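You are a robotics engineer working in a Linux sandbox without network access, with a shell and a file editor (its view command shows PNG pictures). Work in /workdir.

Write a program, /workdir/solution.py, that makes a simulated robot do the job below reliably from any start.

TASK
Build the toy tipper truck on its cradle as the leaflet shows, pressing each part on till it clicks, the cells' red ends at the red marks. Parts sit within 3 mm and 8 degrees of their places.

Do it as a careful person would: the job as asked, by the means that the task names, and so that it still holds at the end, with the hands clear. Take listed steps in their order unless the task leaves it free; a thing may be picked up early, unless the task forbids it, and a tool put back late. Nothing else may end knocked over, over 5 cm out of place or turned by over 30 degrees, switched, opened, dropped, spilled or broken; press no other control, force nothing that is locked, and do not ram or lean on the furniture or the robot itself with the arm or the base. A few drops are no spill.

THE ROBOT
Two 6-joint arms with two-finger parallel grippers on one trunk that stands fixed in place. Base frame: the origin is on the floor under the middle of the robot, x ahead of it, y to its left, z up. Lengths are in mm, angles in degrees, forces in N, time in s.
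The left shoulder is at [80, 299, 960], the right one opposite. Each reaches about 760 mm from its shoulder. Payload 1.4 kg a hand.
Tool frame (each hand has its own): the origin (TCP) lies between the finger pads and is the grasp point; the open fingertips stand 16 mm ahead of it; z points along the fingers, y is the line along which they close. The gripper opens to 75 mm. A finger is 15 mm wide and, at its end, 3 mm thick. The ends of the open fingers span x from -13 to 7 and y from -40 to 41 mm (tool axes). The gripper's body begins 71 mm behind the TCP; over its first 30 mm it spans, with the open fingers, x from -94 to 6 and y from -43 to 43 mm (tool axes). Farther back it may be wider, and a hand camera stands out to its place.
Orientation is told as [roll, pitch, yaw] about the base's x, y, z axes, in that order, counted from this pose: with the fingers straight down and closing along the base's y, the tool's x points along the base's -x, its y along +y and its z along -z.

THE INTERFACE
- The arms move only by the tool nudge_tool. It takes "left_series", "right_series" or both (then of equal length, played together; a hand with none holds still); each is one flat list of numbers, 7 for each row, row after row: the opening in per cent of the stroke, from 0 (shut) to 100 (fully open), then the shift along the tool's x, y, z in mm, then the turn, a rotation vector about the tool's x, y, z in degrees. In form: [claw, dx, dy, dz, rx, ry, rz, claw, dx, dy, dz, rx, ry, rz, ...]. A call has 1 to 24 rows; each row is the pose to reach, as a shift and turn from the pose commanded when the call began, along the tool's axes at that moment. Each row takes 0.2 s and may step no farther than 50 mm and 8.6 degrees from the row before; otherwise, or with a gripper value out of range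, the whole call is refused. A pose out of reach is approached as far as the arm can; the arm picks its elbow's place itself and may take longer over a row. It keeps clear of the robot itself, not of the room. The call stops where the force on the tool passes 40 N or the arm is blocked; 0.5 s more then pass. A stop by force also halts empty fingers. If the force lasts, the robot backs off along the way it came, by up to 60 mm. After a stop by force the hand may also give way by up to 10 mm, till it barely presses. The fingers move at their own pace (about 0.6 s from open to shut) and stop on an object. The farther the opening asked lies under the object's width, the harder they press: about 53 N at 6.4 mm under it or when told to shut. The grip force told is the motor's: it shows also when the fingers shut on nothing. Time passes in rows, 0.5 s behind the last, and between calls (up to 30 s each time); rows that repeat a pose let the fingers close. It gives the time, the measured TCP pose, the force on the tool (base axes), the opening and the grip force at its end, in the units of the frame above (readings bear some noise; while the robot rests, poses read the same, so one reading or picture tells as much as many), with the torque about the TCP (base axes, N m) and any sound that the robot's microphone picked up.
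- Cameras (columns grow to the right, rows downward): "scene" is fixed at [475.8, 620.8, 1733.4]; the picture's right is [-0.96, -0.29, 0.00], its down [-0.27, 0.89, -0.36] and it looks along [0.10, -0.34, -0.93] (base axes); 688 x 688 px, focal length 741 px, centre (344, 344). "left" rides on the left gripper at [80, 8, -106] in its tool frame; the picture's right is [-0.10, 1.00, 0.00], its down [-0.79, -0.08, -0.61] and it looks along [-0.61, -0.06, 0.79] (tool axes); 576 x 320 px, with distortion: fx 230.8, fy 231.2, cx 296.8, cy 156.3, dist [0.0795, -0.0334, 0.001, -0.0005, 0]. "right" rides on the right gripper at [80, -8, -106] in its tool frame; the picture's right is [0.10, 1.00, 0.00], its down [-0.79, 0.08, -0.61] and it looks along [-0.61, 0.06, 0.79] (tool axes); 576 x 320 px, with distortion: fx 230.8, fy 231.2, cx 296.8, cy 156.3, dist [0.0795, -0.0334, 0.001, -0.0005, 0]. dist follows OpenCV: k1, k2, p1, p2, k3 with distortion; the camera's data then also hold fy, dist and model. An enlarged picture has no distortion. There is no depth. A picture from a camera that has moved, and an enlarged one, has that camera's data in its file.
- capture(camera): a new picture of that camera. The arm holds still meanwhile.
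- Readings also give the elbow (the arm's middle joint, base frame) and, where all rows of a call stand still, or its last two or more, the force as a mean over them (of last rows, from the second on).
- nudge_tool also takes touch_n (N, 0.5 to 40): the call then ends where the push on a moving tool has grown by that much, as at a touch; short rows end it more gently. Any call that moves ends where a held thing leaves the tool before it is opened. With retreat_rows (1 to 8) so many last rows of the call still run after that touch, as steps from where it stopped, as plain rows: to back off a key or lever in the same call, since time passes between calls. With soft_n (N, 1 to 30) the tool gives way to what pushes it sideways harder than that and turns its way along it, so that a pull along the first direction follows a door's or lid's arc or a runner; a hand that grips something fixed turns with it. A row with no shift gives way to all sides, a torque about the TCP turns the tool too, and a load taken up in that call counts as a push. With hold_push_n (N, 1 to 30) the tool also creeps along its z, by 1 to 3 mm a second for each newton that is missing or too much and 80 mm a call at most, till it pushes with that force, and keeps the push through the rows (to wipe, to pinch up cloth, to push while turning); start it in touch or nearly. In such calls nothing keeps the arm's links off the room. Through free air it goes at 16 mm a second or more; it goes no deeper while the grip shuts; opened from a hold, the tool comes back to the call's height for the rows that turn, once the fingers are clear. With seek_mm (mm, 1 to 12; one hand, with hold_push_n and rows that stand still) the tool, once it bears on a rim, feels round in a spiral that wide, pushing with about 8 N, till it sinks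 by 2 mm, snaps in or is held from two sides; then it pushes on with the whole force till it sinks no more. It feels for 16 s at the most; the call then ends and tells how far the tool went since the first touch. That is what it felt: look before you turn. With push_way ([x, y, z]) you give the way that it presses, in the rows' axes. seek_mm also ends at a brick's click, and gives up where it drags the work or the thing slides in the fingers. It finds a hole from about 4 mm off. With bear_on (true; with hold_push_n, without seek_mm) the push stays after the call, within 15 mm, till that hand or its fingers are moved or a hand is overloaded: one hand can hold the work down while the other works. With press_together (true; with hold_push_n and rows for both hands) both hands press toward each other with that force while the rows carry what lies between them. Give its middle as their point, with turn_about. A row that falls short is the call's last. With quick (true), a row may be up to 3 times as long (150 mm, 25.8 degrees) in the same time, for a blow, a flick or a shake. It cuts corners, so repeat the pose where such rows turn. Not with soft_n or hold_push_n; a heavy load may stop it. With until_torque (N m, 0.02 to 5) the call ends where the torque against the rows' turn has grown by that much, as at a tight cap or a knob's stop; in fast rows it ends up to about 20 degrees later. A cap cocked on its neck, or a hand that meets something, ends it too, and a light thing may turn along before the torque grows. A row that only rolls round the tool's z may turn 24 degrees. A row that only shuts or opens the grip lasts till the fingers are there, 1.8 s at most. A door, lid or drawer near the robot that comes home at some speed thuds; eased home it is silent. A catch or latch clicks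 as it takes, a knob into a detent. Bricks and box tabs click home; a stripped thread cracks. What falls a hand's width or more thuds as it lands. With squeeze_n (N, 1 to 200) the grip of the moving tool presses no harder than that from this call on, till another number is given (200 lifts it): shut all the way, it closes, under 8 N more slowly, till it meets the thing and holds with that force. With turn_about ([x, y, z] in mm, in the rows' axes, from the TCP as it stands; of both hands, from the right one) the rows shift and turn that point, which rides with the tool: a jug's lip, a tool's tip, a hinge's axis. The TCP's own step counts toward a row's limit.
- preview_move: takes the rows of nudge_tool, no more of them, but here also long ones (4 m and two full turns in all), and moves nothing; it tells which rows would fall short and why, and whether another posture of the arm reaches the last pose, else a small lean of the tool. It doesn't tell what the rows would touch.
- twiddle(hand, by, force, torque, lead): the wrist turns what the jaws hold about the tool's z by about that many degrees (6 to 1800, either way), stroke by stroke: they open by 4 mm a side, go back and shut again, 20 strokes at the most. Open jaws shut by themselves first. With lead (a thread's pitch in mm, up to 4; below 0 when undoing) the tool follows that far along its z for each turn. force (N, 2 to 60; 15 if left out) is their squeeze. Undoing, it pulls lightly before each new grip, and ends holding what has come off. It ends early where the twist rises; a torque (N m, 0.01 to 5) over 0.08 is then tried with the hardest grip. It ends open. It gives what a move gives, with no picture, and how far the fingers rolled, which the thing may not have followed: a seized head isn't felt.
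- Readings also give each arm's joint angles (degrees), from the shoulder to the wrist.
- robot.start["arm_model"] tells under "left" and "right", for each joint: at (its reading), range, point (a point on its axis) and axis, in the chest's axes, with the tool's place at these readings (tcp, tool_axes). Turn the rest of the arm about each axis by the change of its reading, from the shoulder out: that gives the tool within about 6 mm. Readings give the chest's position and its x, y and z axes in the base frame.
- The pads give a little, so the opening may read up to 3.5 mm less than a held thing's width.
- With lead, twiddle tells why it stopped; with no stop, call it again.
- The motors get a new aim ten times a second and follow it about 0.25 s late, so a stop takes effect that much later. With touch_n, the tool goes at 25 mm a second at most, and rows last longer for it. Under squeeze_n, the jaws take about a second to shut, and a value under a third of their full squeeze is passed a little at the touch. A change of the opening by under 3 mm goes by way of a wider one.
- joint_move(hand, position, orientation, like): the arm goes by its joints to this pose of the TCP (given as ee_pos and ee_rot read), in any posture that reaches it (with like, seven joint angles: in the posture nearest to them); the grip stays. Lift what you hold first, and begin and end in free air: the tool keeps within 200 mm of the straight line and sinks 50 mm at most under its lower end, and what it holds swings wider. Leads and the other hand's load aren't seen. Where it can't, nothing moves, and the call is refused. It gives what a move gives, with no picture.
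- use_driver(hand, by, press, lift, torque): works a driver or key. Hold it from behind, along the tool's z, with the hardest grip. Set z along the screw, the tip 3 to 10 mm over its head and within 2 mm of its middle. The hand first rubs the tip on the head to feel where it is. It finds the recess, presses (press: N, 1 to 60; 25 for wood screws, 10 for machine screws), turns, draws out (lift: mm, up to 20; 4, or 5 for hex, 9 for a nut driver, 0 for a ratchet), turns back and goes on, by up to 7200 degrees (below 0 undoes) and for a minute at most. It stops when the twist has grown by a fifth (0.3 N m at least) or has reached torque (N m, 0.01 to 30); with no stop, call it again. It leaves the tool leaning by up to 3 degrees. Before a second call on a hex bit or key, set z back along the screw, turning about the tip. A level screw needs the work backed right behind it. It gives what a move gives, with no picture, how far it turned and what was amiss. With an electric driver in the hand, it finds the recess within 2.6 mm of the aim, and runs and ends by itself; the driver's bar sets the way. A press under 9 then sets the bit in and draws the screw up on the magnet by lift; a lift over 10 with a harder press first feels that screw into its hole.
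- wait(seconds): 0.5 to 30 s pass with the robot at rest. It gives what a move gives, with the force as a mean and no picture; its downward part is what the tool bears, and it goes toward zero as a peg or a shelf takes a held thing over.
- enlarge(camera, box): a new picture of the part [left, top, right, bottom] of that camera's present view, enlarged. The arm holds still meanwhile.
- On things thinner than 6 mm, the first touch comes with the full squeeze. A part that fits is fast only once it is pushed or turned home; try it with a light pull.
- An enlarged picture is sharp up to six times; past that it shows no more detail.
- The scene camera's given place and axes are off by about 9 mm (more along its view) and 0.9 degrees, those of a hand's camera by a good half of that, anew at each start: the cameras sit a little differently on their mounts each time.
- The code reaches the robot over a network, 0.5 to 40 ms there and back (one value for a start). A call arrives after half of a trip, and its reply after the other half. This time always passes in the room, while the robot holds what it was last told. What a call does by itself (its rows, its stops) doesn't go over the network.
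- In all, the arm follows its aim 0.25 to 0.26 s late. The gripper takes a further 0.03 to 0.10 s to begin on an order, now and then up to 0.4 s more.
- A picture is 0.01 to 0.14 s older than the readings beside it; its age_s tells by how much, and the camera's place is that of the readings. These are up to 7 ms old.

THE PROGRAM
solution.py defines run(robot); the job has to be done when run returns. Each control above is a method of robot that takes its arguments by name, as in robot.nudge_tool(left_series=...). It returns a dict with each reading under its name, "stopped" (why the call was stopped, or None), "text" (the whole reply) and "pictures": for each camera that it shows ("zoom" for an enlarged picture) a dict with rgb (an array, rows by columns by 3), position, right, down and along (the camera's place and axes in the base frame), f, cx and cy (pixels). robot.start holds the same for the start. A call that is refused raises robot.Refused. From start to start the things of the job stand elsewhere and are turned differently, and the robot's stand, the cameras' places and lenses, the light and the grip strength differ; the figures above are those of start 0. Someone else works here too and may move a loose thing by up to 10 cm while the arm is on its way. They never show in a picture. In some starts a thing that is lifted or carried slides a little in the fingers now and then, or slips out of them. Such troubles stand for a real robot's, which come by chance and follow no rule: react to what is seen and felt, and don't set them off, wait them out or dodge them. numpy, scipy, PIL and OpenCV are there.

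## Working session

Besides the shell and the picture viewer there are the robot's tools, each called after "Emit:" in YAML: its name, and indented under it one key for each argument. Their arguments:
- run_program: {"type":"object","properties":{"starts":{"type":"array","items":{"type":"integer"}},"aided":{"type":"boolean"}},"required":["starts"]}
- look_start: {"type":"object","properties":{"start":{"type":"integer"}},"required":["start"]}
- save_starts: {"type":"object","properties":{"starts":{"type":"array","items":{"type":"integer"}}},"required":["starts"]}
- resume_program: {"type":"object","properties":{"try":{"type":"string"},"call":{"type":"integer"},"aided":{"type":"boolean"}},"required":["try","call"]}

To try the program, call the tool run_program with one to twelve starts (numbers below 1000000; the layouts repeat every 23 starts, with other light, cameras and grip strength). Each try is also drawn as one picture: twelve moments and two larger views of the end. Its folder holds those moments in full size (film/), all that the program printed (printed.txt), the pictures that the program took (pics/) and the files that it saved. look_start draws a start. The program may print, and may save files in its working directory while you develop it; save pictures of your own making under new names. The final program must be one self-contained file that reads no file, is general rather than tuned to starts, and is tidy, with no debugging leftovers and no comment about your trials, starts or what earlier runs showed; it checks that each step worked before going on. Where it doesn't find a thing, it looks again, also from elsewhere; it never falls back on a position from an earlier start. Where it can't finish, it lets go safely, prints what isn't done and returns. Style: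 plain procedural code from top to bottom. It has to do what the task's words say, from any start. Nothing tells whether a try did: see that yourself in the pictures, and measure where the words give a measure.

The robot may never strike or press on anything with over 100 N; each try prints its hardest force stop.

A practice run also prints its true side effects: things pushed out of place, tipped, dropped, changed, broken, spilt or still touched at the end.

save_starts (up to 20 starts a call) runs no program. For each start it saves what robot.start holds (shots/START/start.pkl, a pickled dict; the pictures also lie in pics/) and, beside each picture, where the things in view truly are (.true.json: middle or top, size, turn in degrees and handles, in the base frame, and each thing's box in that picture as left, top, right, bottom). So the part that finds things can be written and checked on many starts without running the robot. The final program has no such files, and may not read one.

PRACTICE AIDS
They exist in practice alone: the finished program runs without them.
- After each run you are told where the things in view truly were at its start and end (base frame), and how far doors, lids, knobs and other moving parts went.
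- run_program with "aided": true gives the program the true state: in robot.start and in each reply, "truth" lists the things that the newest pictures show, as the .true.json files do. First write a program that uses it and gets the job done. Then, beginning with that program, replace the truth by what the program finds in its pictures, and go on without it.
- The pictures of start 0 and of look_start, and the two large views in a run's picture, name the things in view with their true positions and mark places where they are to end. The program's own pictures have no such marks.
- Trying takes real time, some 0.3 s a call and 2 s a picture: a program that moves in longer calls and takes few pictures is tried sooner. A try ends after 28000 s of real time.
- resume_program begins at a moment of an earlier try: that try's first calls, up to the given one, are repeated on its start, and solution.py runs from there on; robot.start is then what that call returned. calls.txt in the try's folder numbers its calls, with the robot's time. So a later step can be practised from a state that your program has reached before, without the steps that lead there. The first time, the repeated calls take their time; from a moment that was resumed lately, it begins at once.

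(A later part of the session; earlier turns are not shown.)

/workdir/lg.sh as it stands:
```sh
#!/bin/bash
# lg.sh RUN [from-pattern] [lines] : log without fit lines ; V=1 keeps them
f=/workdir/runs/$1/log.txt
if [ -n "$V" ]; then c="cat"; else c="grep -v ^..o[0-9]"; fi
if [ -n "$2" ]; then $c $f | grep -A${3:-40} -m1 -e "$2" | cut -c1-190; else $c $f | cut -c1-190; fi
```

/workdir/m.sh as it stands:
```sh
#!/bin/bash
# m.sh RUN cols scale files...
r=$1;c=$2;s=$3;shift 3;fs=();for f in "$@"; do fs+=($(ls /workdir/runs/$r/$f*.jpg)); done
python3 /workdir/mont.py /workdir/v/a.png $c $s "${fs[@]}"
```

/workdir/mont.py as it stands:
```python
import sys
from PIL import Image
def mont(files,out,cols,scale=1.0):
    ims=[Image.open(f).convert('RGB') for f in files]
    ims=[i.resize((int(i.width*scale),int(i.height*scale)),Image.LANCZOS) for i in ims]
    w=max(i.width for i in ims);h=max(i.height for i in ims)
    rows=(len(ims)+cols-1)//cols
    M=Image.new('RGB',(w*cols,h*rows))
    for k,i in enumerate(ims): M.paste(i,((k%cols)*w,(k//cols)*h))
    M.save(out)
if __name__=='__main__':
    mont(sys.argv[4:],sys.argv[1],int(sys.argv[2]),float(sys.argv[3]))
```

```bash
cd /workdir; cat dev/wrap.py dev/f1.py dev/r.py dev/plans.py dev/sm.py build.py
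```

```text
import pickle,time,os,copy
np.set_printoptions(suppress=True,precision=1,linewidth=220)
WB0=shift(601,175.8,748)@turn(z=-135)
DEV=SimpleNamespace(calls=0,pics=0,job=None,overlays=True,verbose=True,last=None,t0=time.time(),truth=None,log=[],quiet=False,cap=1e9)
import builtins
def print(*a,**k):
    s=' '.join(map(str,a))
    if os.path.basename(os.getcwd()).count('_start'):
        open('log.txt','a').write(s+'\n')
        if not s.startswith((' ','==')): builtins.print(f'[{DEV.calls}]',s[:150])
    else: builtins.print(*a,**k)
class Proxy:
    def __init__(s,r): s.r=r;s.start=r.start;s.Refused=r.Refused
    def __getattr__(s,n):
        def f(**k):
            DEV.calls+=1
            if DEV.calls>DEV.cap: DEV.cap=1e9;raise TimeoutError('cap')
            o=getattr(s.r,n)(**k)
            if 'truth' in o: DEV.truth=o['truth']
            t=[l for l in o['text'].split('\n') if not l.startswith(('left_','right_','clock','chest','left joints','right joints','truth','stops so far'))]
            if n not in('enlarge','capture') and (t or o['stopped']): print(f'  [{DEV.calls}]',(' | '.join(t) or o['stopped'])[:400])
            return o
        return f
def overlay(view,items,name,gamma=.7):
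    im=(255*(view.rgb/255.)**gamma).astype(np.uint8)
    for form,pose in items:
        p,a=visible_edges(form,pose,view)
        if len(p)<5: continue
        px,an=image_edges(view,apply(pose,p),a@pose[:3,:3].T);n,m,ap=match_edges(view,px,an)
        for q,ok in zip(px,(abs(m)<1)&(ap<2.5)):
            x,y=int(q[0]),int(q[1]);im[y:y+2,x:x+2]=(0,255,0) if ok else (255,0,255)
    cv2.putText(im,name,(4,14),0,.5,(255,255,0),1);cv2.imwrite(name.split()[0]+'.jpg',im[...,::-1])
_fit=fit
def fit(sights,pose,spread,pivot=None):
    import sys
    t=time.time();r=_fit(sights,pose,spread,pivot);who=sys._getframe(1).f_code.co_name
    if who not in('detect_upright','<listcomp>','best_way_round') and not DEV.quiet:
        DEV.pics+=1;d=gap(r.pose@inv(pose)@(pose if pivot is None else pivot),pose if pivot is None else pivot)
        if DEV.verbose: print(f'  o{DEV.pics:03d} {who} share {r.share:.2f} n {r.count} d {d} {time.time()-t:.1f}s')
        if DEV.overlays: overlay(sights[-1][1],[(sights[-1][0],r.pose)],f'o{DEV.pics:03d} {who} {r.share:.2f}')
    return r
def true_pose(t):
    n=t['name'].split()[-1];K=KINDS[n]
    p=shift(*apply(inv(WB0),t['centre']))@turn(z=t['yaw']+135)@shift(*-(K.low+K.high)/2)
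    return n,p
def show_truth(job,*names):
    DEV.calls+=1;T=job.robot.r.capture(camera='scene').get('truth',[])
    for t in T:
        if t['name'].split()[-1] not in KINDS: continue
        n,p=true_pose(t)
        if n in names: print('  TRUE',n,p[:3,3],wrap(t['yaw']+135),'tilt',t['tilt'])
def snap(job,name,pt=None,w=115):
    c=job.robot.start['pictures']['scene'];d=apply(WB0,tool_pose(job)[:3,3] if pt is None else pt)-c['position']
    x,y=c['cx']+c['f']*(d@c['right'])/(d@c['along']),c['cy']+c['f']*(d@c['down'])/(d@c['along'])
    cv2.imwrite(name+'.jpg',job.robot.enlarge(camera='scene',box=[int(x-w/2),int(y-w/2),int(x+w/2),int(y+w/2)])['pictures']['zoom']['rgb'][...,::-1])
def checkpoint(job,name):
    r=job.robot;job.robot=None;pickle.dump((job,r.start,DEV.calls,DEV.pics),open(f'ck_{name}.pkl','wb'));job.robot=r
    print(f'== CK {name} call {DEV.calls} clock {job.reply["clock"]} real {time.time()-DEV.t0:.0f}')
def restore(robot,path):
    job,start,DEV.calls,DEV.pics=pickle.load(open('/workdir/runs/'+path,'rb'));job.robot=Proxy(robot);job.robot.start=start
    return job
def aided_things(T):
    out=[SimpleNamespace(name='cradle',pose=np.eye(4),fitted=True)]
    for t in T:
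        if t['name'].split()[-1] not in KINDS: continue
        n,p=true_pose(t);p[2,3]=KINDS[n].rest;out.append(SimpleNamespace(name=n,pose=p,fitted=False))
    return out
import traceback
START=int(os.path.basename(os.getcwd()).split('_start')[-1]) if '_start' in os.getcwd() else -1
PLAN=PLANS.get(START,{})
DEV.mode=None;DEV.rng=np.random.default_rng(START%1000+7*SEED)
def force_drop(job,where):
    t=job.held
    if t and DEV.mode==where:
        DEV.mode=None;print(f'FORCED DROP {t.name} {where} at',middle_of(new_thing(t.name,tool_pose(job)@job.in_hand)))
        job.robot.nudge_tool(left_series=[min(100,(job.width+9)/.75),0,0,0,0,0,0]*2) if job.width>20 else job.robot.nudge_tool(left_series=[(job.width+9)/.75,0,0,0,0,0,0]*2)
        jaws(job,0)
_offer=offer
def offer(job,seat,aside):
    DEV.offering=True
    try: r=_offer(job,seat,aside)
    finally: DEV.offering=False
    force_drop(job,'seat');return r
DEV.offering=False
_approach=approach
def approach(job,goal,offset):
    force_drop(job,'lift')
    if job.held and DEV.offering and DEV.mode=='way':
        mid=(reach(job,shift(z=25)@goal)[0]+raised(job,job.joints,50))/2;travel(job,mid);force_drop(job,'way')
    _approach(job,goal,offset)
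    if job.held and DEV.offering:
        force_drop(job,'above')
        if DEV.mode=='near':
            travel(job,reach(job,shift(*DEV.rng.uniform((-18,-28,4),(18,6,15)))@tool_pose(job),job.joints)[0]);force_drop(job,'near')
def build_truck(job):
    for name in PLAN.get('parts',PARTS):
        name,_,DEV.mode=name.partition(':')
        if DEV.calls>PLAN.get('cap',1400): break
        DEV.cap=DEV.calls+PLAN.get('each',380)
        loose = [thing for thing in job.things if thing.name == name and not thing.fitted and not getattr(thing,'skip',0)]
        t=min(loose, key=lambda thing: np.inf if thing.lost else thing.pose[:2, 3] @ [1, 0.7])
        try: mount(job,t)
        except Exception as e:
            DEV.cap=1e9;print('FAILED',name,repr(e));t.skip=1
            if not isinstance(e,(Trouble,TimeoutError)): print(' '+traceback.format_exc())
            if not PLAN and isinstance(e,(Trouble,TimeoutError)): raise Trouble('stop')
            job.held=None;job.clicked=False
            with suppress(Trouble): recover(job,[])
            w=[w for w in whats_true(job,t.name) if all(length(middle_of(o)-w[0])>9 for o in others(job,t) if o.name==t.name)]
            if w: t.pose,t.lost=shift(*w[0][0])@turn(z=w[0][1])@turn(x=w[0][2]-90*(name=='wheel'))@shift(*-KINDS[name].middle),False
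            if name=='chassis': break
        DEV.cap=1e9
_cg=choose_grip
def choose_grip(job,t,seats):
    try: return _cg(job,t,seats)
    except Trouble:
        checkpoint(job,f'stuck{DEV.calls}');t.stuck=getattr(t,'stuck',0)+1
        if t.stuck>3: raise TimeoutError('stuck')
        raise
_ph=press_home
def press_home(job,s,g,l):
    if DEV.mode=='soft': s=SimpleNamespace(**{**vars(s),'most':3})
    _ph(job,s,g,l)
def run(robot): _run(Proxy(robot))
SEED=1
PLANS={}
import sys,pickle,time,subprocess
sys.path.insert(0,'/workdir')
src=''.join(open(f).read() for f in sorted(__import__('glob').glob('/workdir/src/*.py')))
exec(src)
np.set_printoptions(suppress=True,precision=1,linewidth=200)
def load(p):
    job,start,_,_=pickle.load(open('/workdir/runs/'+p,'rb'))
    for t in job.things: t.holder=KINDS[t.name].rest>0 if not hasattr(t,'holder') else t.holder
    return job
def gdesc(G):
    z=G[:3,2];y=G[:3,1];az=np.degrees(np.arctan2(-y[0],y[1]));return f'N {apply(G,[6.5,0,16])} az {az:.0f} tilt {np.degrees(np.arctan2(z[0]*np.cos(np.radians(az))+z[1]*np.sin(np.radians(az)),-z[2])):.0f} yz {y[2]:.2f}'
import sys,glob
src=''.join(open(f).read() for f in sorted(glob.glob('/workdir/src/*.py')))
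if len(sys.argv)>1:
    src+='\n\n'+open('/workdir/dev/wrap.py').read()+'\n'
    for a in sys.argv[1:]: src+=(open(a).read() if a.endswith('.py') else a)+'\n'
open('/workdir/solution.py','w').write(src.rstrip()+'\n')
compile(src,'s','exec')
```

```bash
cd /workdir/runs/041_start15; ls | grep -v '^o[0-9]' | head -60; ls film pics | head -30; V=1 /workdir/lg.sh 041_start15 "CK cab1" 22; sed -n 543,572p calls.txt | cut -c1-200
```

```text
calls.txt
ch0241.jpg
ch0643.jpg
ch0714.jpg
ch0773.jpg
ck_axle1.pkl
ck_beacon0.pkl
ck_bed1.pkl
ck_cab1.pkl
ck_cell1.pkl
ck_cell2.pkl
ck_chassis1.pkl
ck_cover1.pkl
ck_gearbox1.pkl
ck_ready.pkl
ck_seek248.pkl
ck_seek652.pkl
ck_seek723.pkl
ck_seek787.pkl
ck_wheel1.pkl
ck_wheel2.pkl
ck_wheel3.pkl
ck_wheel4.pkl
film
film.png
log.txt
ms0248.jpg
ms0248.pk
ms0652.jpg
ms0652.pk
ms0723.jpg
ms0723.pk
pics
printed.txt
sf0242.jpg
sf0248.jpg
sf0644.jpg
sf0645.jpg
sf0652.jpg
sf0715.jpg
sf0716.jpg
sf0723.jpg
sf0774.jpg
solution.py
film:
00_0s.png
01_35s.png
02_86s.png
03_128s.png
04_180s.png
05_291s.png
06_412s.png
07_637s.png
08_748s.png
09_873s.png
10_1073s.png
11_1230s.png

pics:
000_left.json
000_left.png
000_right.json
000_right.png
000_scene.json
000_scene.png
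003_scene.json
003_scene.png
004_zoom.json
004_zoom.png
005_zoom.json
005_zoom.png
006_zoom.json
006_zoom.png
007_zoom.json
== CK cab1 call 543 clock 821.7 real 1396
 choose_grip[547] bed at [-244.1   25.1   20.9] h 4 up [0. 0. 1.]: N [59.5 -6.  33. ] az 114 tilt 62 lie (0, 0) 
  o252 locate share 0.55 n 422 d [-2.2 -5.1  0.7 -0.7 -0.2  0.9] 0.4s
  o253 locate share 0.59 n 261 d [ 4.7 -0.6 -0.1 -0.1 -0.  -2.8] 0.4s
  o254 locate share 0.58 n 270 d [ 5.1 -4.8 -0.3 -0.1 -0.1 -1.9] 0.4s
  o255 locate share 0.57 n 269 d [ 4.3 -7.8 -0.4 -0.1 -0.  -1.5] 0.4s
  o256 locate share 0.59 n 264 d [ 4.1 -6.4 -0.1  0.  -0.  -2. ] 0.4s
  [568] heard: thud
 grasp[568] True width 1.8 in hand [  5.3  -2.9  -8.2 -20.6   0.1 -10.9] q [ -4.8  66.5  64.8  -8.6  65.9 -15.5] 49s
  [569] heard: thud, thud
 lift[570] drawn out 
  o257 locate share 0.58 n 259 d [0.7 1.8 0.3 1.  0.3 0.2] 0.3s
  o258 locate share 0.73 n 259 d [0.4 2.5 0.2 1.  0.4 0.7] 0.3s
  o259 locate share 0.71 n 261 d [ 0.1 -0.1 -0.  -0.  -0.2  0.1] 0.2s
  o260 locate share 0.72 n 261 d [ 0.1 -0.3  0.   0.  -0.2 -0. ] 0.3s
 go_in[581] off [ 0.9 -0.2  0.8] 
 press[582] F [ 0.  0. -2.] off [0.4 0.7 0.4 0.3 0.3 0.1] read [-0.4 -0.4  5.1] 
 set_down[585] (0, 0) tool N [ 119.3 -159.3   78.7] az 90 tilt 62 38s
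 choose_grip[585] bed at [  62.4 -164.5   20.9] h 0 up [0. 0. 1.]: N [ 0.  0. 14.] az 180 tilt 54 lie None 
  o261 locate share 0.61 n 346 d [-0.6  2.3  1.3 -0.7 -0.4  0.6] 0.3s
  o262 locate share 0.66 n 233 d [ 0.8  1.7  1.2  0.   0.2 -2. ] 0.3s
 grasp[596] True width 57.3 in hand [-1.3  0.  -1.3 -0.  -0.1  0. ] q [ 24.   32.8 127.3  -4.7 138.6  55.2] 24s
  o263 locate share 0.59 n 287 d [ 0.1 -0.6  0.  -0.1 -0.1 -1. ] 0.2s
543 821.7 s nudge_tool
544 826.2 s nudge_tool
545 829.0 s nudge_tool
546 829.7 s joint_move
547 829.8 s enlarge
548 831.2 s nudge_tool
549 835.8 s nudge_tool
550 838.0 s nudge_tool
551 838.8 s joint_move
552 838.8 s enlarge
553 840.0 s nudge_tool
554 842.1 s nudge_tool
555 844.3 s nudge_tool
556 846.4 s nudge_tool
557 846.5 s enlarge
558 849.2 s nudge_tool
559 851.4 s nudge_tool
560 851.4 s enlarge
561 854.0 s nudge_tool
562 856.1 s nudge_tool
563 858.3 s nudge_tool
564 858.3 s enlarge
565 860.9 s nudge_tool
566 863.0 s nudge_tool
567 863.0 s enlarge
568 864.4 s nudge_tool
569 865.7 s nudge_tool
570 866.5 s nudge_tool
571 866.5 s enlarge
572 872.1 s nudge_tool
```

```bash
cd /workdir; r=runs/041_start15; python3 mont.py v/a.png 3 0.8 $r/pics/547_zoom.png $r/pics/552_zoom.png $r/pics/557_zoom.png $r/pics/560_zoom.png $r/pics/564_zoom.png $r/pics/567_zoom.png $r/pics/571_zoom.png $r/film/08_748s.png $r/film/09_873s.png; ls $r/pics | grep -E '^5[4-8]' | grep png
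```

```text
540_zoom.png
548_zoom.png
552_zoom.png
563_zoom.png
569_zoom.png
572_zoom.png
575_zoom.png
580_zoom.png
581_zoom.png
585_zoom.png
588_zoom.pngTraceback (most recent call last):
  File "/workdir/mont.py", line 12, in <module>
    mont(sys.argv[4:],sys.argv[1],int(sys.argv[2]),float(sys.argv[3]))
    ~~~~^^^^^^^^^^^^^^^^^^^^^^^^^^^^^^^^^^^^^^^^^^^^^^^^^^^^^^^^^^^^^^
  File "/workdir/mont.py", line 4, in mont
    ims=[Image.open(f).convert('RGB') for f in files]
         ~~~~~~~~~~^^^
    fp = builtins.open(filename, "rb")
FileNotFoundError: [Errno 2] No such file or directory: 'runs/041_start15/pics/547_zoom.png'
```

View /workdir/v/a.png

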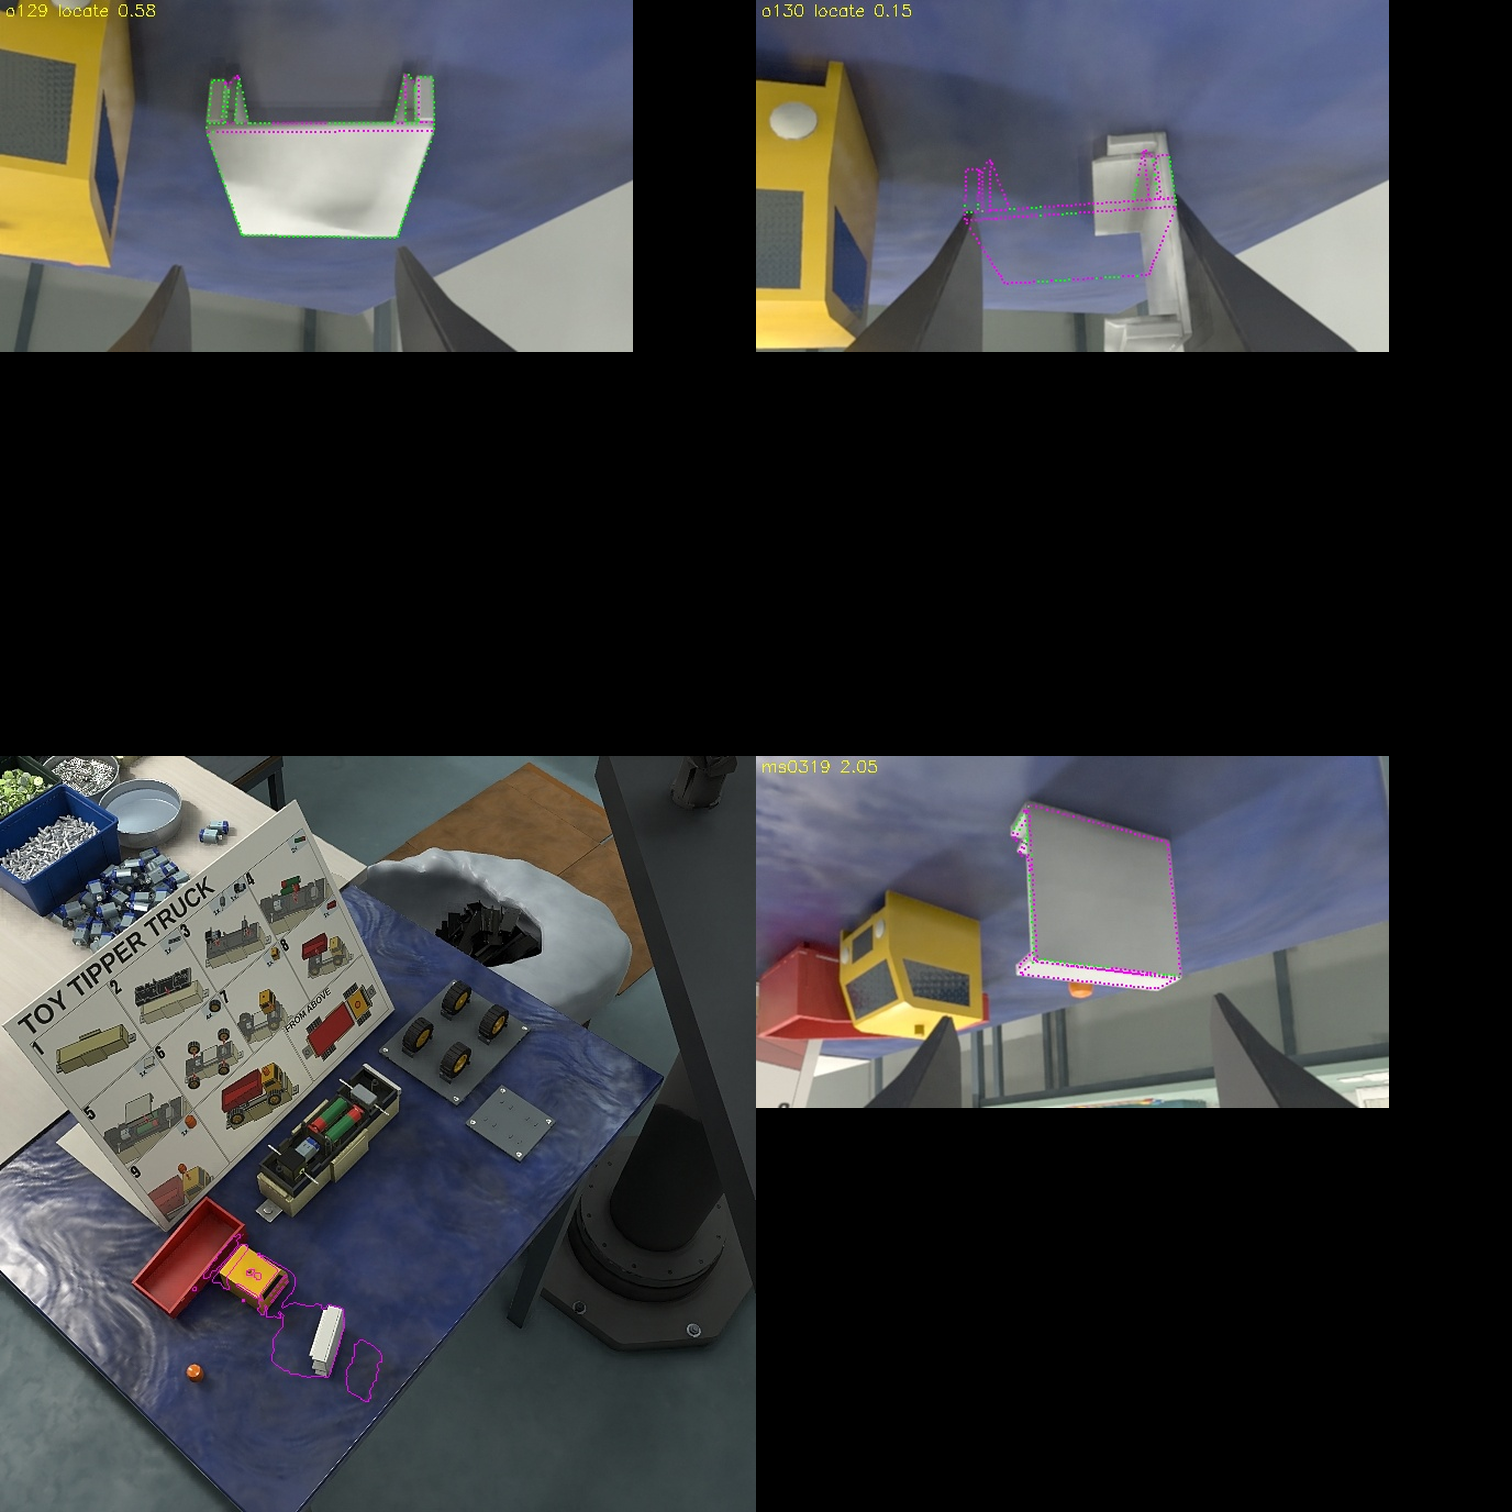

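```bash
cd /workdir; r=runs/041_start15; python3 mont.py v/a.png 3 0.8 $r/o252.jpg $r/o253.jpg $r/o254.jpg $r/o255.jpg $r/o256.jpg $r/o257.jpg $r/pics/548_zoom.png $r/ch0643.jpg $r/film/09_873s.png
```

```text
(no output)
```

View /workdir/v/a.png

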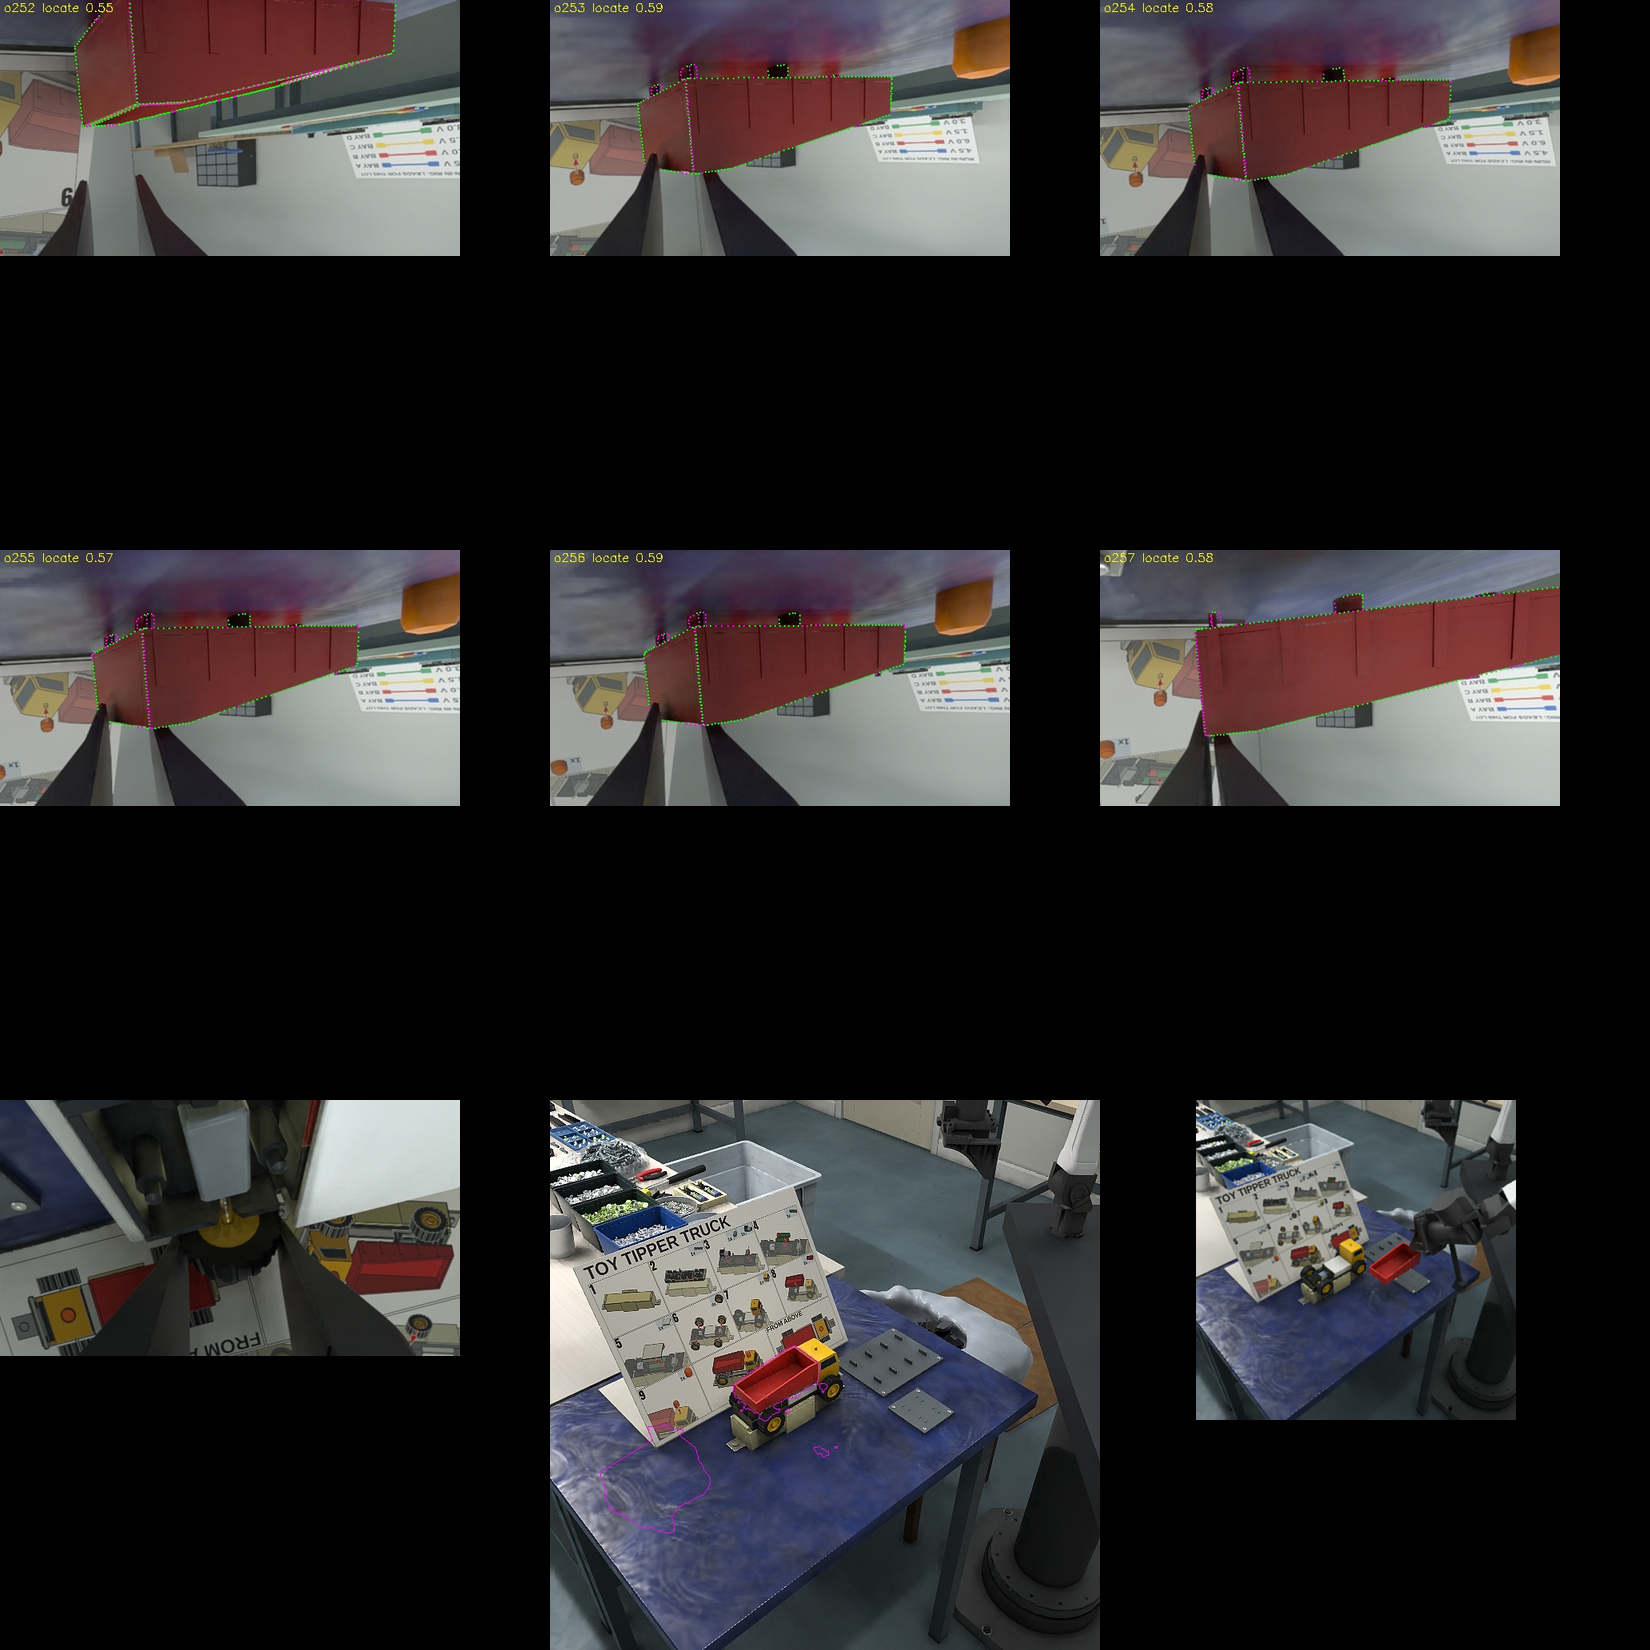

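```bash
cd /workdir; V=1 ./lg.sh 041_start15 "grasp.596" 100 | cut -c1-120; ls /tmp/*.py
```

```text
 grasp[596] True width 57.3 in hand [-1.3  0.  -1.3 -0.  -0.1  0. ] q [ 24.   32.8 127.3  -4.7 138.6  55.2] 24s
  o263 locate share 0.59 n 287 d [ 0.1 -0.6  0.  -0.1 -0.1 -1. ] 0.2s
  o264 locate share 0.73 n 260 d [-8.  -0.2  1.5 -0.1 -0.2 -1.4] 0.2s
  o265 locate_hand share 0.63 n 387 d [-2.  -0.7  0.4  0.1  0.   0.2] 0.3s
  o266 locate_truck share 0.64 n 387 d [-0. -0.  0. -0.  0.  0.] 0.2s
  o267 locate share 0.84 n 132 d [ 0.1  0.1  0.5  0.2 -0.7  0. ] 0.2s
  o268 locate share 0.89 n 131 d [-1.2 -0.1  0.3  0.1 -1.2 -0.3] 0.3s
  o269 locate_hand share 0.62 n 469 d [-0.  -0.  -0.1  0.  -0.   0. ] 0.2s
  o270 locate_truck share 0.63 n 468 d [ 0. -0.  0. -0.  0.  0.] 0.2s
  o271 locate share 0.78 n 58 d [0. 0. 0. 0. 0. 0.] 0.1s
  o272 locate share 0.78 n 58 d [0.  0.  0.1 0.1 0.1 0. ] 0.2s
  o273 locate_hand share 0.66 n 373 d [ 1.9  1.3 -0.3  0.  -0.  -0.2] 0.2s
  o274 locate_truck share 0.67 n 373 d [ 0.  -0.1  0.  -0.   0.   0.1] 0.2s
  o275 locate share 0.83 n 55 d [-0.  0.  0.  0. -0.  0.] 0.1s
  o276 locate share 0.81 n 55 d [0. 0. 0. 0. 0. 0.] 0.2s
  o277 locate_hand share 0.71 n 455 d [-0.6 -0.7 -0.1 -0.   0.   0.1] 0.2s
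  o278 locate_truck share 0.72 n 455 d [-0.  -0.1  0.  -0.   0.   0.1] 0.2s
 offer[614] 16 calls aside [0. 0. 0.] miss [-1.2 -0.6  2.  -0.   0.2  0.3] q [ 22.   56.1  61.4  36.2 138.4  53.1] 54s
 go_in[615] off [ 1.2 -0.6  1.6] 
 press[616] F [ 0.   0.  -3.3] off [ 1.2 -0.4  1.1 -0.3 -0.1 -0.1] read [ 1.3 -0.1  3.9] 
 press[617] F [ 0.   0.  -6.6] off [ 0.6 -0.8 -0.3 -0.3 -0.1  0.1] read [ 1.3 -3.5  7.4] 
 press[618] F [  0.   0. -11.] off [ 1.2 -1.2 -1.3 -0.3 -0.   0.1] read [ 1.5 -1.2 13. ] 
 press[619] F [  0.    0.  -15.4] off [ 1.8 -1.5 -2.7 -0.6 -0.1  0. ] read [ 1.7 -1.7 16. ] 
 press[620] F [  0.    0.  -20.9] off [ 3.3 -3.4 -5.1 -1.1 -0.5 -0.1] read [ 0.5 -1.6 21.9] 
 press_home[620] clicked False read [ 0.5 -1.6 21.9] 9s
  o279 how_far_out share 0.71 n 500 d [ 2.  -4.1 -5.4 -1.  -0.7 -0.1] 0.5s
 how_far_out[621] 1.5 
  o280 locate_hand share 0.82 n 103 d [-0.8 -0.4  1.2  0.1  0.1  0.1] 0.1s
  o281 locate_truck share 0.75 n 114 d [-0. -0.  0. -0.  0.  0.] 0.1s
  o282 locate share 0.52 n 302 d [ 5.8 -1.6 -1.8  0.2  1.2 -1. ] 0.3s
 review[627] lost False off [ 5.8 -1.5 -1.8  0.2  1.2 -1. ] 
 choose_grip[627] bed at [-24.8  -2.2  87.1] h -1 up [-0. -0.  1.]: N [ 0.  0. 14.] az 180 tilt 54 lie None 
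  o283 locate share 0.63 n 321 d [ 2.7  1.2  1.1 -0.2 -0.7  1.2] 0.3s
  o284 locate share 0.00 n 0 d [ 0.  0. -0.  0.  0. -0.] 0.0s
bed: the bed isn't where it was
 changes [11433, 5785, 166]
 spot_fallen[644] ['0.52 [-191.  102.   29.] [ 0. -1.  0.]', '0.42 [-162.   92.   29.] [ 0. -1.  0.]']
 spot_fallen[645] ['1.29 [-22.  -2.  90.] [-0.  0.  1.]', '1.29 [-23.  -3.  91.] [-0.  0.  1.]']
  o285 locate_hand share 0.32 n 832 d [ 0.9 -0.3 -0.6 -0.1  0.3 -0.3] 0.4s
  o286 locate_hand share 0.32 n 833 d [ 1.  -0.4 -0.3 -0.2  0.4 -0.3] 0.4s
 look_over N [-25.7 -34.8 144.8] az 83 tilt 45
 spot_fallen[652] ['1.29 [-22.  -2.  90.] [-0.  0.  1.]', '0.85 [-43.   2.  83.] [-0.2  0.  -1. ]']
  o0 second 1.14 [-22.  -1.  88.] [ 0. -0.  1.] h 0
  o0 second 1.15 [-22.  -1.  88.] [ 0. -0.  1.] h 0
  o0 second 1.13 [-22.  -1.  88.] [ 0. -0.  1.] h -0
  o0 second 1.13 [-22.  -1.  88.] [ 0. -0.  1.] h -0
  o0 second 0.94 [-21.   1.  87.] [-0.2 -0.  -1. ] h 180
  o0 second 0.94 [-30. -15.  94.] [-0.2 -0.  -1. ] h 178
  o0 second 0.90 [-17. -17.  97.] [ 0.1  0.1 -1. ] h 2
  o0 second 0.73 [-38.  -8.  97.] [ 0.  -1.  -0.3] h -1
  o0 second 1.13 [-22.  -1.  88.] [ 0. -0.  1.] h 0
  o0 second 0.79 [-39.   3.  84.] [-0.2  0.  -1. ] h 177
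  o0 second -0.26 [107. 139.  29.] [ 0. -1.  0.] h -117
  o0 second 0.80 [-36.  48.  94.] [-0.  -0.3 -0.9] h 176
  o0 second 0.76 [-24.  63.  82.] [-0. -0. -1.] h 177
  o0 second 0.76 [-15.  70.  79.] [-0.  0. -1.] h 178
 make_sure[652] 2.43 [-22.  -1.  88.] up [ 0. -0.  1.] 22s
  SEEK[652] bed lost False at [-21.9  -1.   88.4] up [ 0. -0.  1.] h 0 60s TRUE []
== CK seek652 call 652 clock 992.9 real 1677
 choose_grip[652] bed at [-21.9  -1.   88.4] h 0 up [ 0. -0.  1.]: N [ 0.  0. 14.] az 180 tilt 54 lie None 
  o287 locate share 0.62 n 324 d [0.6 2.1 0.2 0.5 0.5 0.5] 0.3s
  o288 locate share 0.00 n 0 d [ 0.  0.  0. -0. -0.  0.] 0.0s
  o289 locate_hand share 0.68 n 465 d [ 0.5  1.8 -0.2  0.4  0.1 -0. ] 0.4s
 grasp[663] True width 57.3 in hand [-1.4  0.  -0.9 -0.  -0.2 -0. ] q [ 22.   55.5  64.7  32.6 137.9  52. ] 23s
  o290 locate share 0.63 n 158 d [-0.7 -0.1 -0.1  0.1  0.1 -0.1] 0.2s
  o291 locate share 0.74 n 150 d [-9.1  0.   0.9  0.1 -0.4  0.2] 0.2s
  o292 locate share 0.81 n 150 d [-0.  -0.   0.  -0.1  0.  -0. ] 0.1s
  o293 locate share 0.84 n 148 d [-2.7 -0.   0.6 -0.1  0.2  0.1] 0.2s
  o294 locate_hand share 0.59 n 433 d [-0.3  0.1  0.6  0.1 -0.   0. ] 0.2s
  o295 locate_truck share 0.59 n 434 d [-0.  -0.1  0.  -0.   0.   0.1] 0.2s
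  o296 locate share 0.72 n 65 d [ 0.1  0.   0.   0.   0.  -0. ] 0.1s
  o297 locate share 0.75 n 64 d [-2.3  0.  -0.4  0.1 -1.1  0.1] 0.2s
  o298 locate_hand share 0.82 n 412 d [-0.2 -0.7 -1.4 -0.1 -0.1  0.1] 0.2s
  o299 locate_truck share 0.82 n 412 d [ 0.  -0.1  0.  -0.   0.   0.1] 0.2s
  o300 locate share 0.22 n 105 d [ 0.   0.1 -0.  -0.   0.   0.1] 0.2s
  o301 locate share 0.78 n 150 d [-4.1  0.1  0.5  0.   7.1  0.1] 0.2s
  o302 locate_hand share 0.92 n 448 d [ 0.5  0.4  0.5  0.1 -0.  -0.1] 0.2s
  o303 locate_truck share 0.92 n 446 d [ 0. -0.  0. -0.  0.  0.] 0.2s
  o304 locate share 0.76 n 188 d [0.2 0.  0.1 0.1 0.1 0. ] 0.1s
  o305 locate share 0.69 n 116 d [ 2.   0.2 -0.9  0.1 -1.2  0.4] 0.2s
  o306 locate_hand share 0.55 n 502 d [ 0.8  0.2  0.  -0.  -0.  -0.1] 0.2s
  o307 locate_truck share 0.56 n 501 d [ 0.  -0.1  0.  -0.   0.   0.1] 0.2s
  o308 locate share 0.74 n 197 d [ 0.2 -0.  -0.  -0.1  0.1 -0. ] 0.1s
  o309 locate share 0.75 n 198 d [ 1.5  0.1 -0.  -0.1  0.   0.2] 0.2s
  o310 locate_hand share 0.56 n 469 d [-0.1 -0.2  0.1 -0.  -0.   0. ] 0.2s
  o311 locate_truck share 0.56 n 469 d [ 0.  -0.1  0.  -0.   0.   0.1] 0.2s
 offer[686] 21 calls aside [0. 0. 0.] miss [ 2.8  0.7 -2.4 -0.1 -0.2  0. ] q [ 20.2  56.7  55.4  44.7 130.9  53.4] 69s
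 go_in[687] off [-2.7  0.6  8.2] 
 press[688] F [ 0.   0.  -3.3] off [-1.6  0.6  0.5  0.1  0.9  0.3] read [-0.1 -1.8  3.4] 
 press[689] F [ 0.   0.  -6.6] off [-1.1  0.6  0.8 -0.   0.8  0.3] read [-0.6 -1.8  6.2] 
 press[690] F [  0.   0. -11.] off [ 0.4  0.1 -3.  -0.6  0.7  0.1] read [ 1.3 -2.8 11.8] 
 press[691] F [  0.    0.  -15.4] off [ 0.6 -0.9  0.4 -0.7  0.6  0.2] read [ 1.4 -2.8 16.1] 
 press[692] F [  0.    0.  -20.9] off [ 1.1 -2.8 -1.5 -1.1  0.3  0.2] read [ 1.1 -2.4 22.7] 
 press_home[692] clicked False read [ 1.1 -2.4 22.7] 9s
  o312 locate share 0.27 n 38 d [ 0.  -0.  -0.1 -0.   0.1 -0. ] 0.1s
  o313 locate share 0.27 n 61 d [ 0.  -0.  -0.2 -0.7  0.2 -0. ] 0.2s
  o314 how_far_out share 0.70 n 457 d [ 1.5 -3.  -2.9 -0.9 -0.2 -0.6] 0.3s
 how_far_out[693] 1.7 
  o315 locate_hand share 0.78 n 81 d [-2.  -1.1  0.9  0.   0.1  0.2] 0.2s
  o316 locate_truck share 0.83 n 80 d [-0.1 -0.   0.  -0.   0.   0. ] 0.1s
  o317 locate share 0.51 n 377 d [ 9.4 -0.5 -1.2  0.1  0.5  0.2] 0.3s
/tmp/a.py
/tmp/bed.py
/tmp/bed3.py
/tmp/crop.py
/tmp/e.py
/tmp/e1.py
/tmp/e2.py
/tmp/e3.py
/tmp/e4.py
/tmp/fr.py
/tmp/fr2.py
/tmp/h.py
/tmp/kal.py
/tmp/kal2.py
/tmp/lf.py
/tmp/p1.py
/tmp/p2.py
/tmp/p3.py
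/tmp/p4.py
/tmp/p5.py
/tmp/p6.py
/tmp/q.py
/tmp/slid.py
/tmp/st.py
/tmp/t1.py
/tmp/t10.py
/tmp/t2.py
/tmp/t3.py
/tmp/t4.py
/tmp/t5.py
/tmp/t6.py
/tmp/t7.py
/tmp/t8.py
/tmp/t9.py
/tmp/v1.py
/tmp/w.py
/tmp/wh.py
```

```bash
cd /workdir; ./m.sh 041_start15 3 0.9 o262 o263 o264 o267 o269 o271 o275 o277 o279 o290 o291 o296; cat /tmp/t7.py; cat /tmp/bed.py | head -30
```

```text
exec(open('/workdir/dev/sm.py').read())
import json,glob,copy
WB0=shift(601,175.8,748)@turn(z=-135)
def layout(k):
    T=json.load(open(glob.glob(f'/workdir/shots/{k}/pics/*scene.true.json')[0]))
    T=T['things'] if isinstance(T,dict) else T
    out={}
    for t in T:
        n=t['name'].split()[-1]
        if n in('chassis','axle','gearbox','cover','cab','bed','beacon'):
            c=t.get('centre',t.get('middle'));K=KINDS[n]
            p=shift(*apply(inv(WB0),c))@turn(z=t['yaw']+135)@shift(*-K.middle);p[2,3]=0;out[n]=p
    return out
L=[layout(k) for k in range(12)]
J={1:'034_start1',2:'038_start48',3:'034_start49',4:'039_start4',5:'034_start51',6:'039_start6',7:'039_start7',8:'038_start31',9:'033_start9',10:'035_start10',11:'040_start34',0:'039_start7'}
def setup(k,lay):
    job=load(J[k]+'/ck_ready.pkl')
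    for t in job.things:
        if t.name in lay: t.pose=lay[t.name].copy();t.home=t.pose.copy();note_pose(job,t,t.pose)
    return job
def run_through(job,tag,names):
    for n in PARTS:
        t=[t for t in job.things if t.name==n and not t.fitted][0];seats=seats_for(job,t)
        if n in names:
            t0=time.time()
            try:
                g,w,lie=choose_grip(job,t,seats);tool=t.pose@g
                q,room=reach(job,tool)
                cl=clearance(tool[None],hand_skin(job,min(75,w+8)),others(job,t),9)[0]
                print(f'{tag} {n:8s}{t.pose[:2,3].round()} h{heading(t.pose):.0f} w{w} {"direct" if lie is None else "stage "} {gdesc(inv(t.pose)@tool)} e{q[2]+min(job.errors[2],0):.0f} cl {cl:.1f} spare {opening_for(job,t,tool,w,16)-w} {time.time()-t0:.0f}s'+(' <<<' if cl<0.5 or q[2]<30 else ''),flush=True)
            except Trouble as e: print(tag,n,t.pose[:2,3],'TROUBLE',e,flush=True)
        t.pose=seat_pose(seats[0]);t.fitted=True
if __name__=='__main__':
    if sys.argv[1]=='poses':
        for n in L[0]: print(n,[(*l[n][:2,3].round().astype(int).tolist(),round(heading(l[n]))) for l in L if n in l])
    else:
      for k in map(int,sys.argv[1:]): run_through(setup(k,L[k]),k,('chassis','axle','gearbox','cover','cab','bed','beacon'))
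exec(open('/workdir/dev/sm.py').read())
import json
from PIL import Image
WB0=shift(601,175.8,748)@turn(z=-135)
def getview(run,n):
    d=json.load(open(f'/workdir/runs/{run}/pics/{n}_zoom.json'));d['rgb']=np.array(Image.open(f'/workdir/runs/{run}/pics/{n}_zoom.png').convert('RGB'))
    v=make_view(d);v.pose=inv(WB0)@v.pose;return v
def draw(view,form,pose,k=2):
    im=(255*(view.rgb/255.)**.7).astype(np.uint8);im=cv2.resize(im,None,fx=k,fy=k,interpolation=cv2.INTER_CUBIC)
    p,a=visible_edges(form,pose,view)
    px,an=image_edges(view,apply(pose,p),a@pose[:3,:3].T);n,m,ap=match_edges(view,px,an)
    for q,ok in zip(px*k,(abs(m)<1)&(ap<2.5)):
        x,y=int(q[0]),int(q[1]);im[y:y+2,x:x+2]=(0,255,0) if ok else (255,0,255)
    return im[...,::-1]
def bed2():
    side = prism(1, 25.9, 29, [(-60.8, 6.6), (-60.8, 26), (43, 41.8), (60.8, 41.8), (60.8, 6.6)])
    return [box(-58.1, 58.1, -25.9, 25.9, 6.8, 9.4), box(58.1, 61, -28.8, 28.8, 6.6, 41.8), box(-61, -58.1, -28.8, 28.8, 6.6, 26)] + mirrored(side)
if __name__=='__main__':
  F=shape(bed2());ims=[]
  for n in (506,511,514,519):
    v=getview('035_start71',n)
    r=fit([(F,v)],shift(-233,22,0),(10,10,10,2,2,3))
    r=fit([(F,v)],r.pose,(3,3,3,2,2,2))
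    print(n,r.share,r.count,to_six(r.pose));ims.append(draw(v,F,r.pose))
    # back-project edges onto the near side plane
    e=apply(inv(r.pose),v.pose[:3,3]);d=np.c_[(v.places-v.centre)/v.f,np.ones(len(v.places))]@(inv(r.pose)@v.pose)[:3,:3].T
    for y in (-29.3,):
        P=e+d*((y-e[1])/d[:,1])[:,None];m=(abs(P[:,0])<62)&(P[:,2]>11)&(P[:,2]<23)&(abs(np.cos(v.angles))>.9)
        h,b=np.histogram(P[m,0],np.arange(-62,62,.5));print([(b[i]+.25,int(h[i])) for i in np.flatnonzero(h>8)])
  cv2.imwrite('/workdir/v/a.png',np.vstack([i[:520] for i in ims[:2]]))
```

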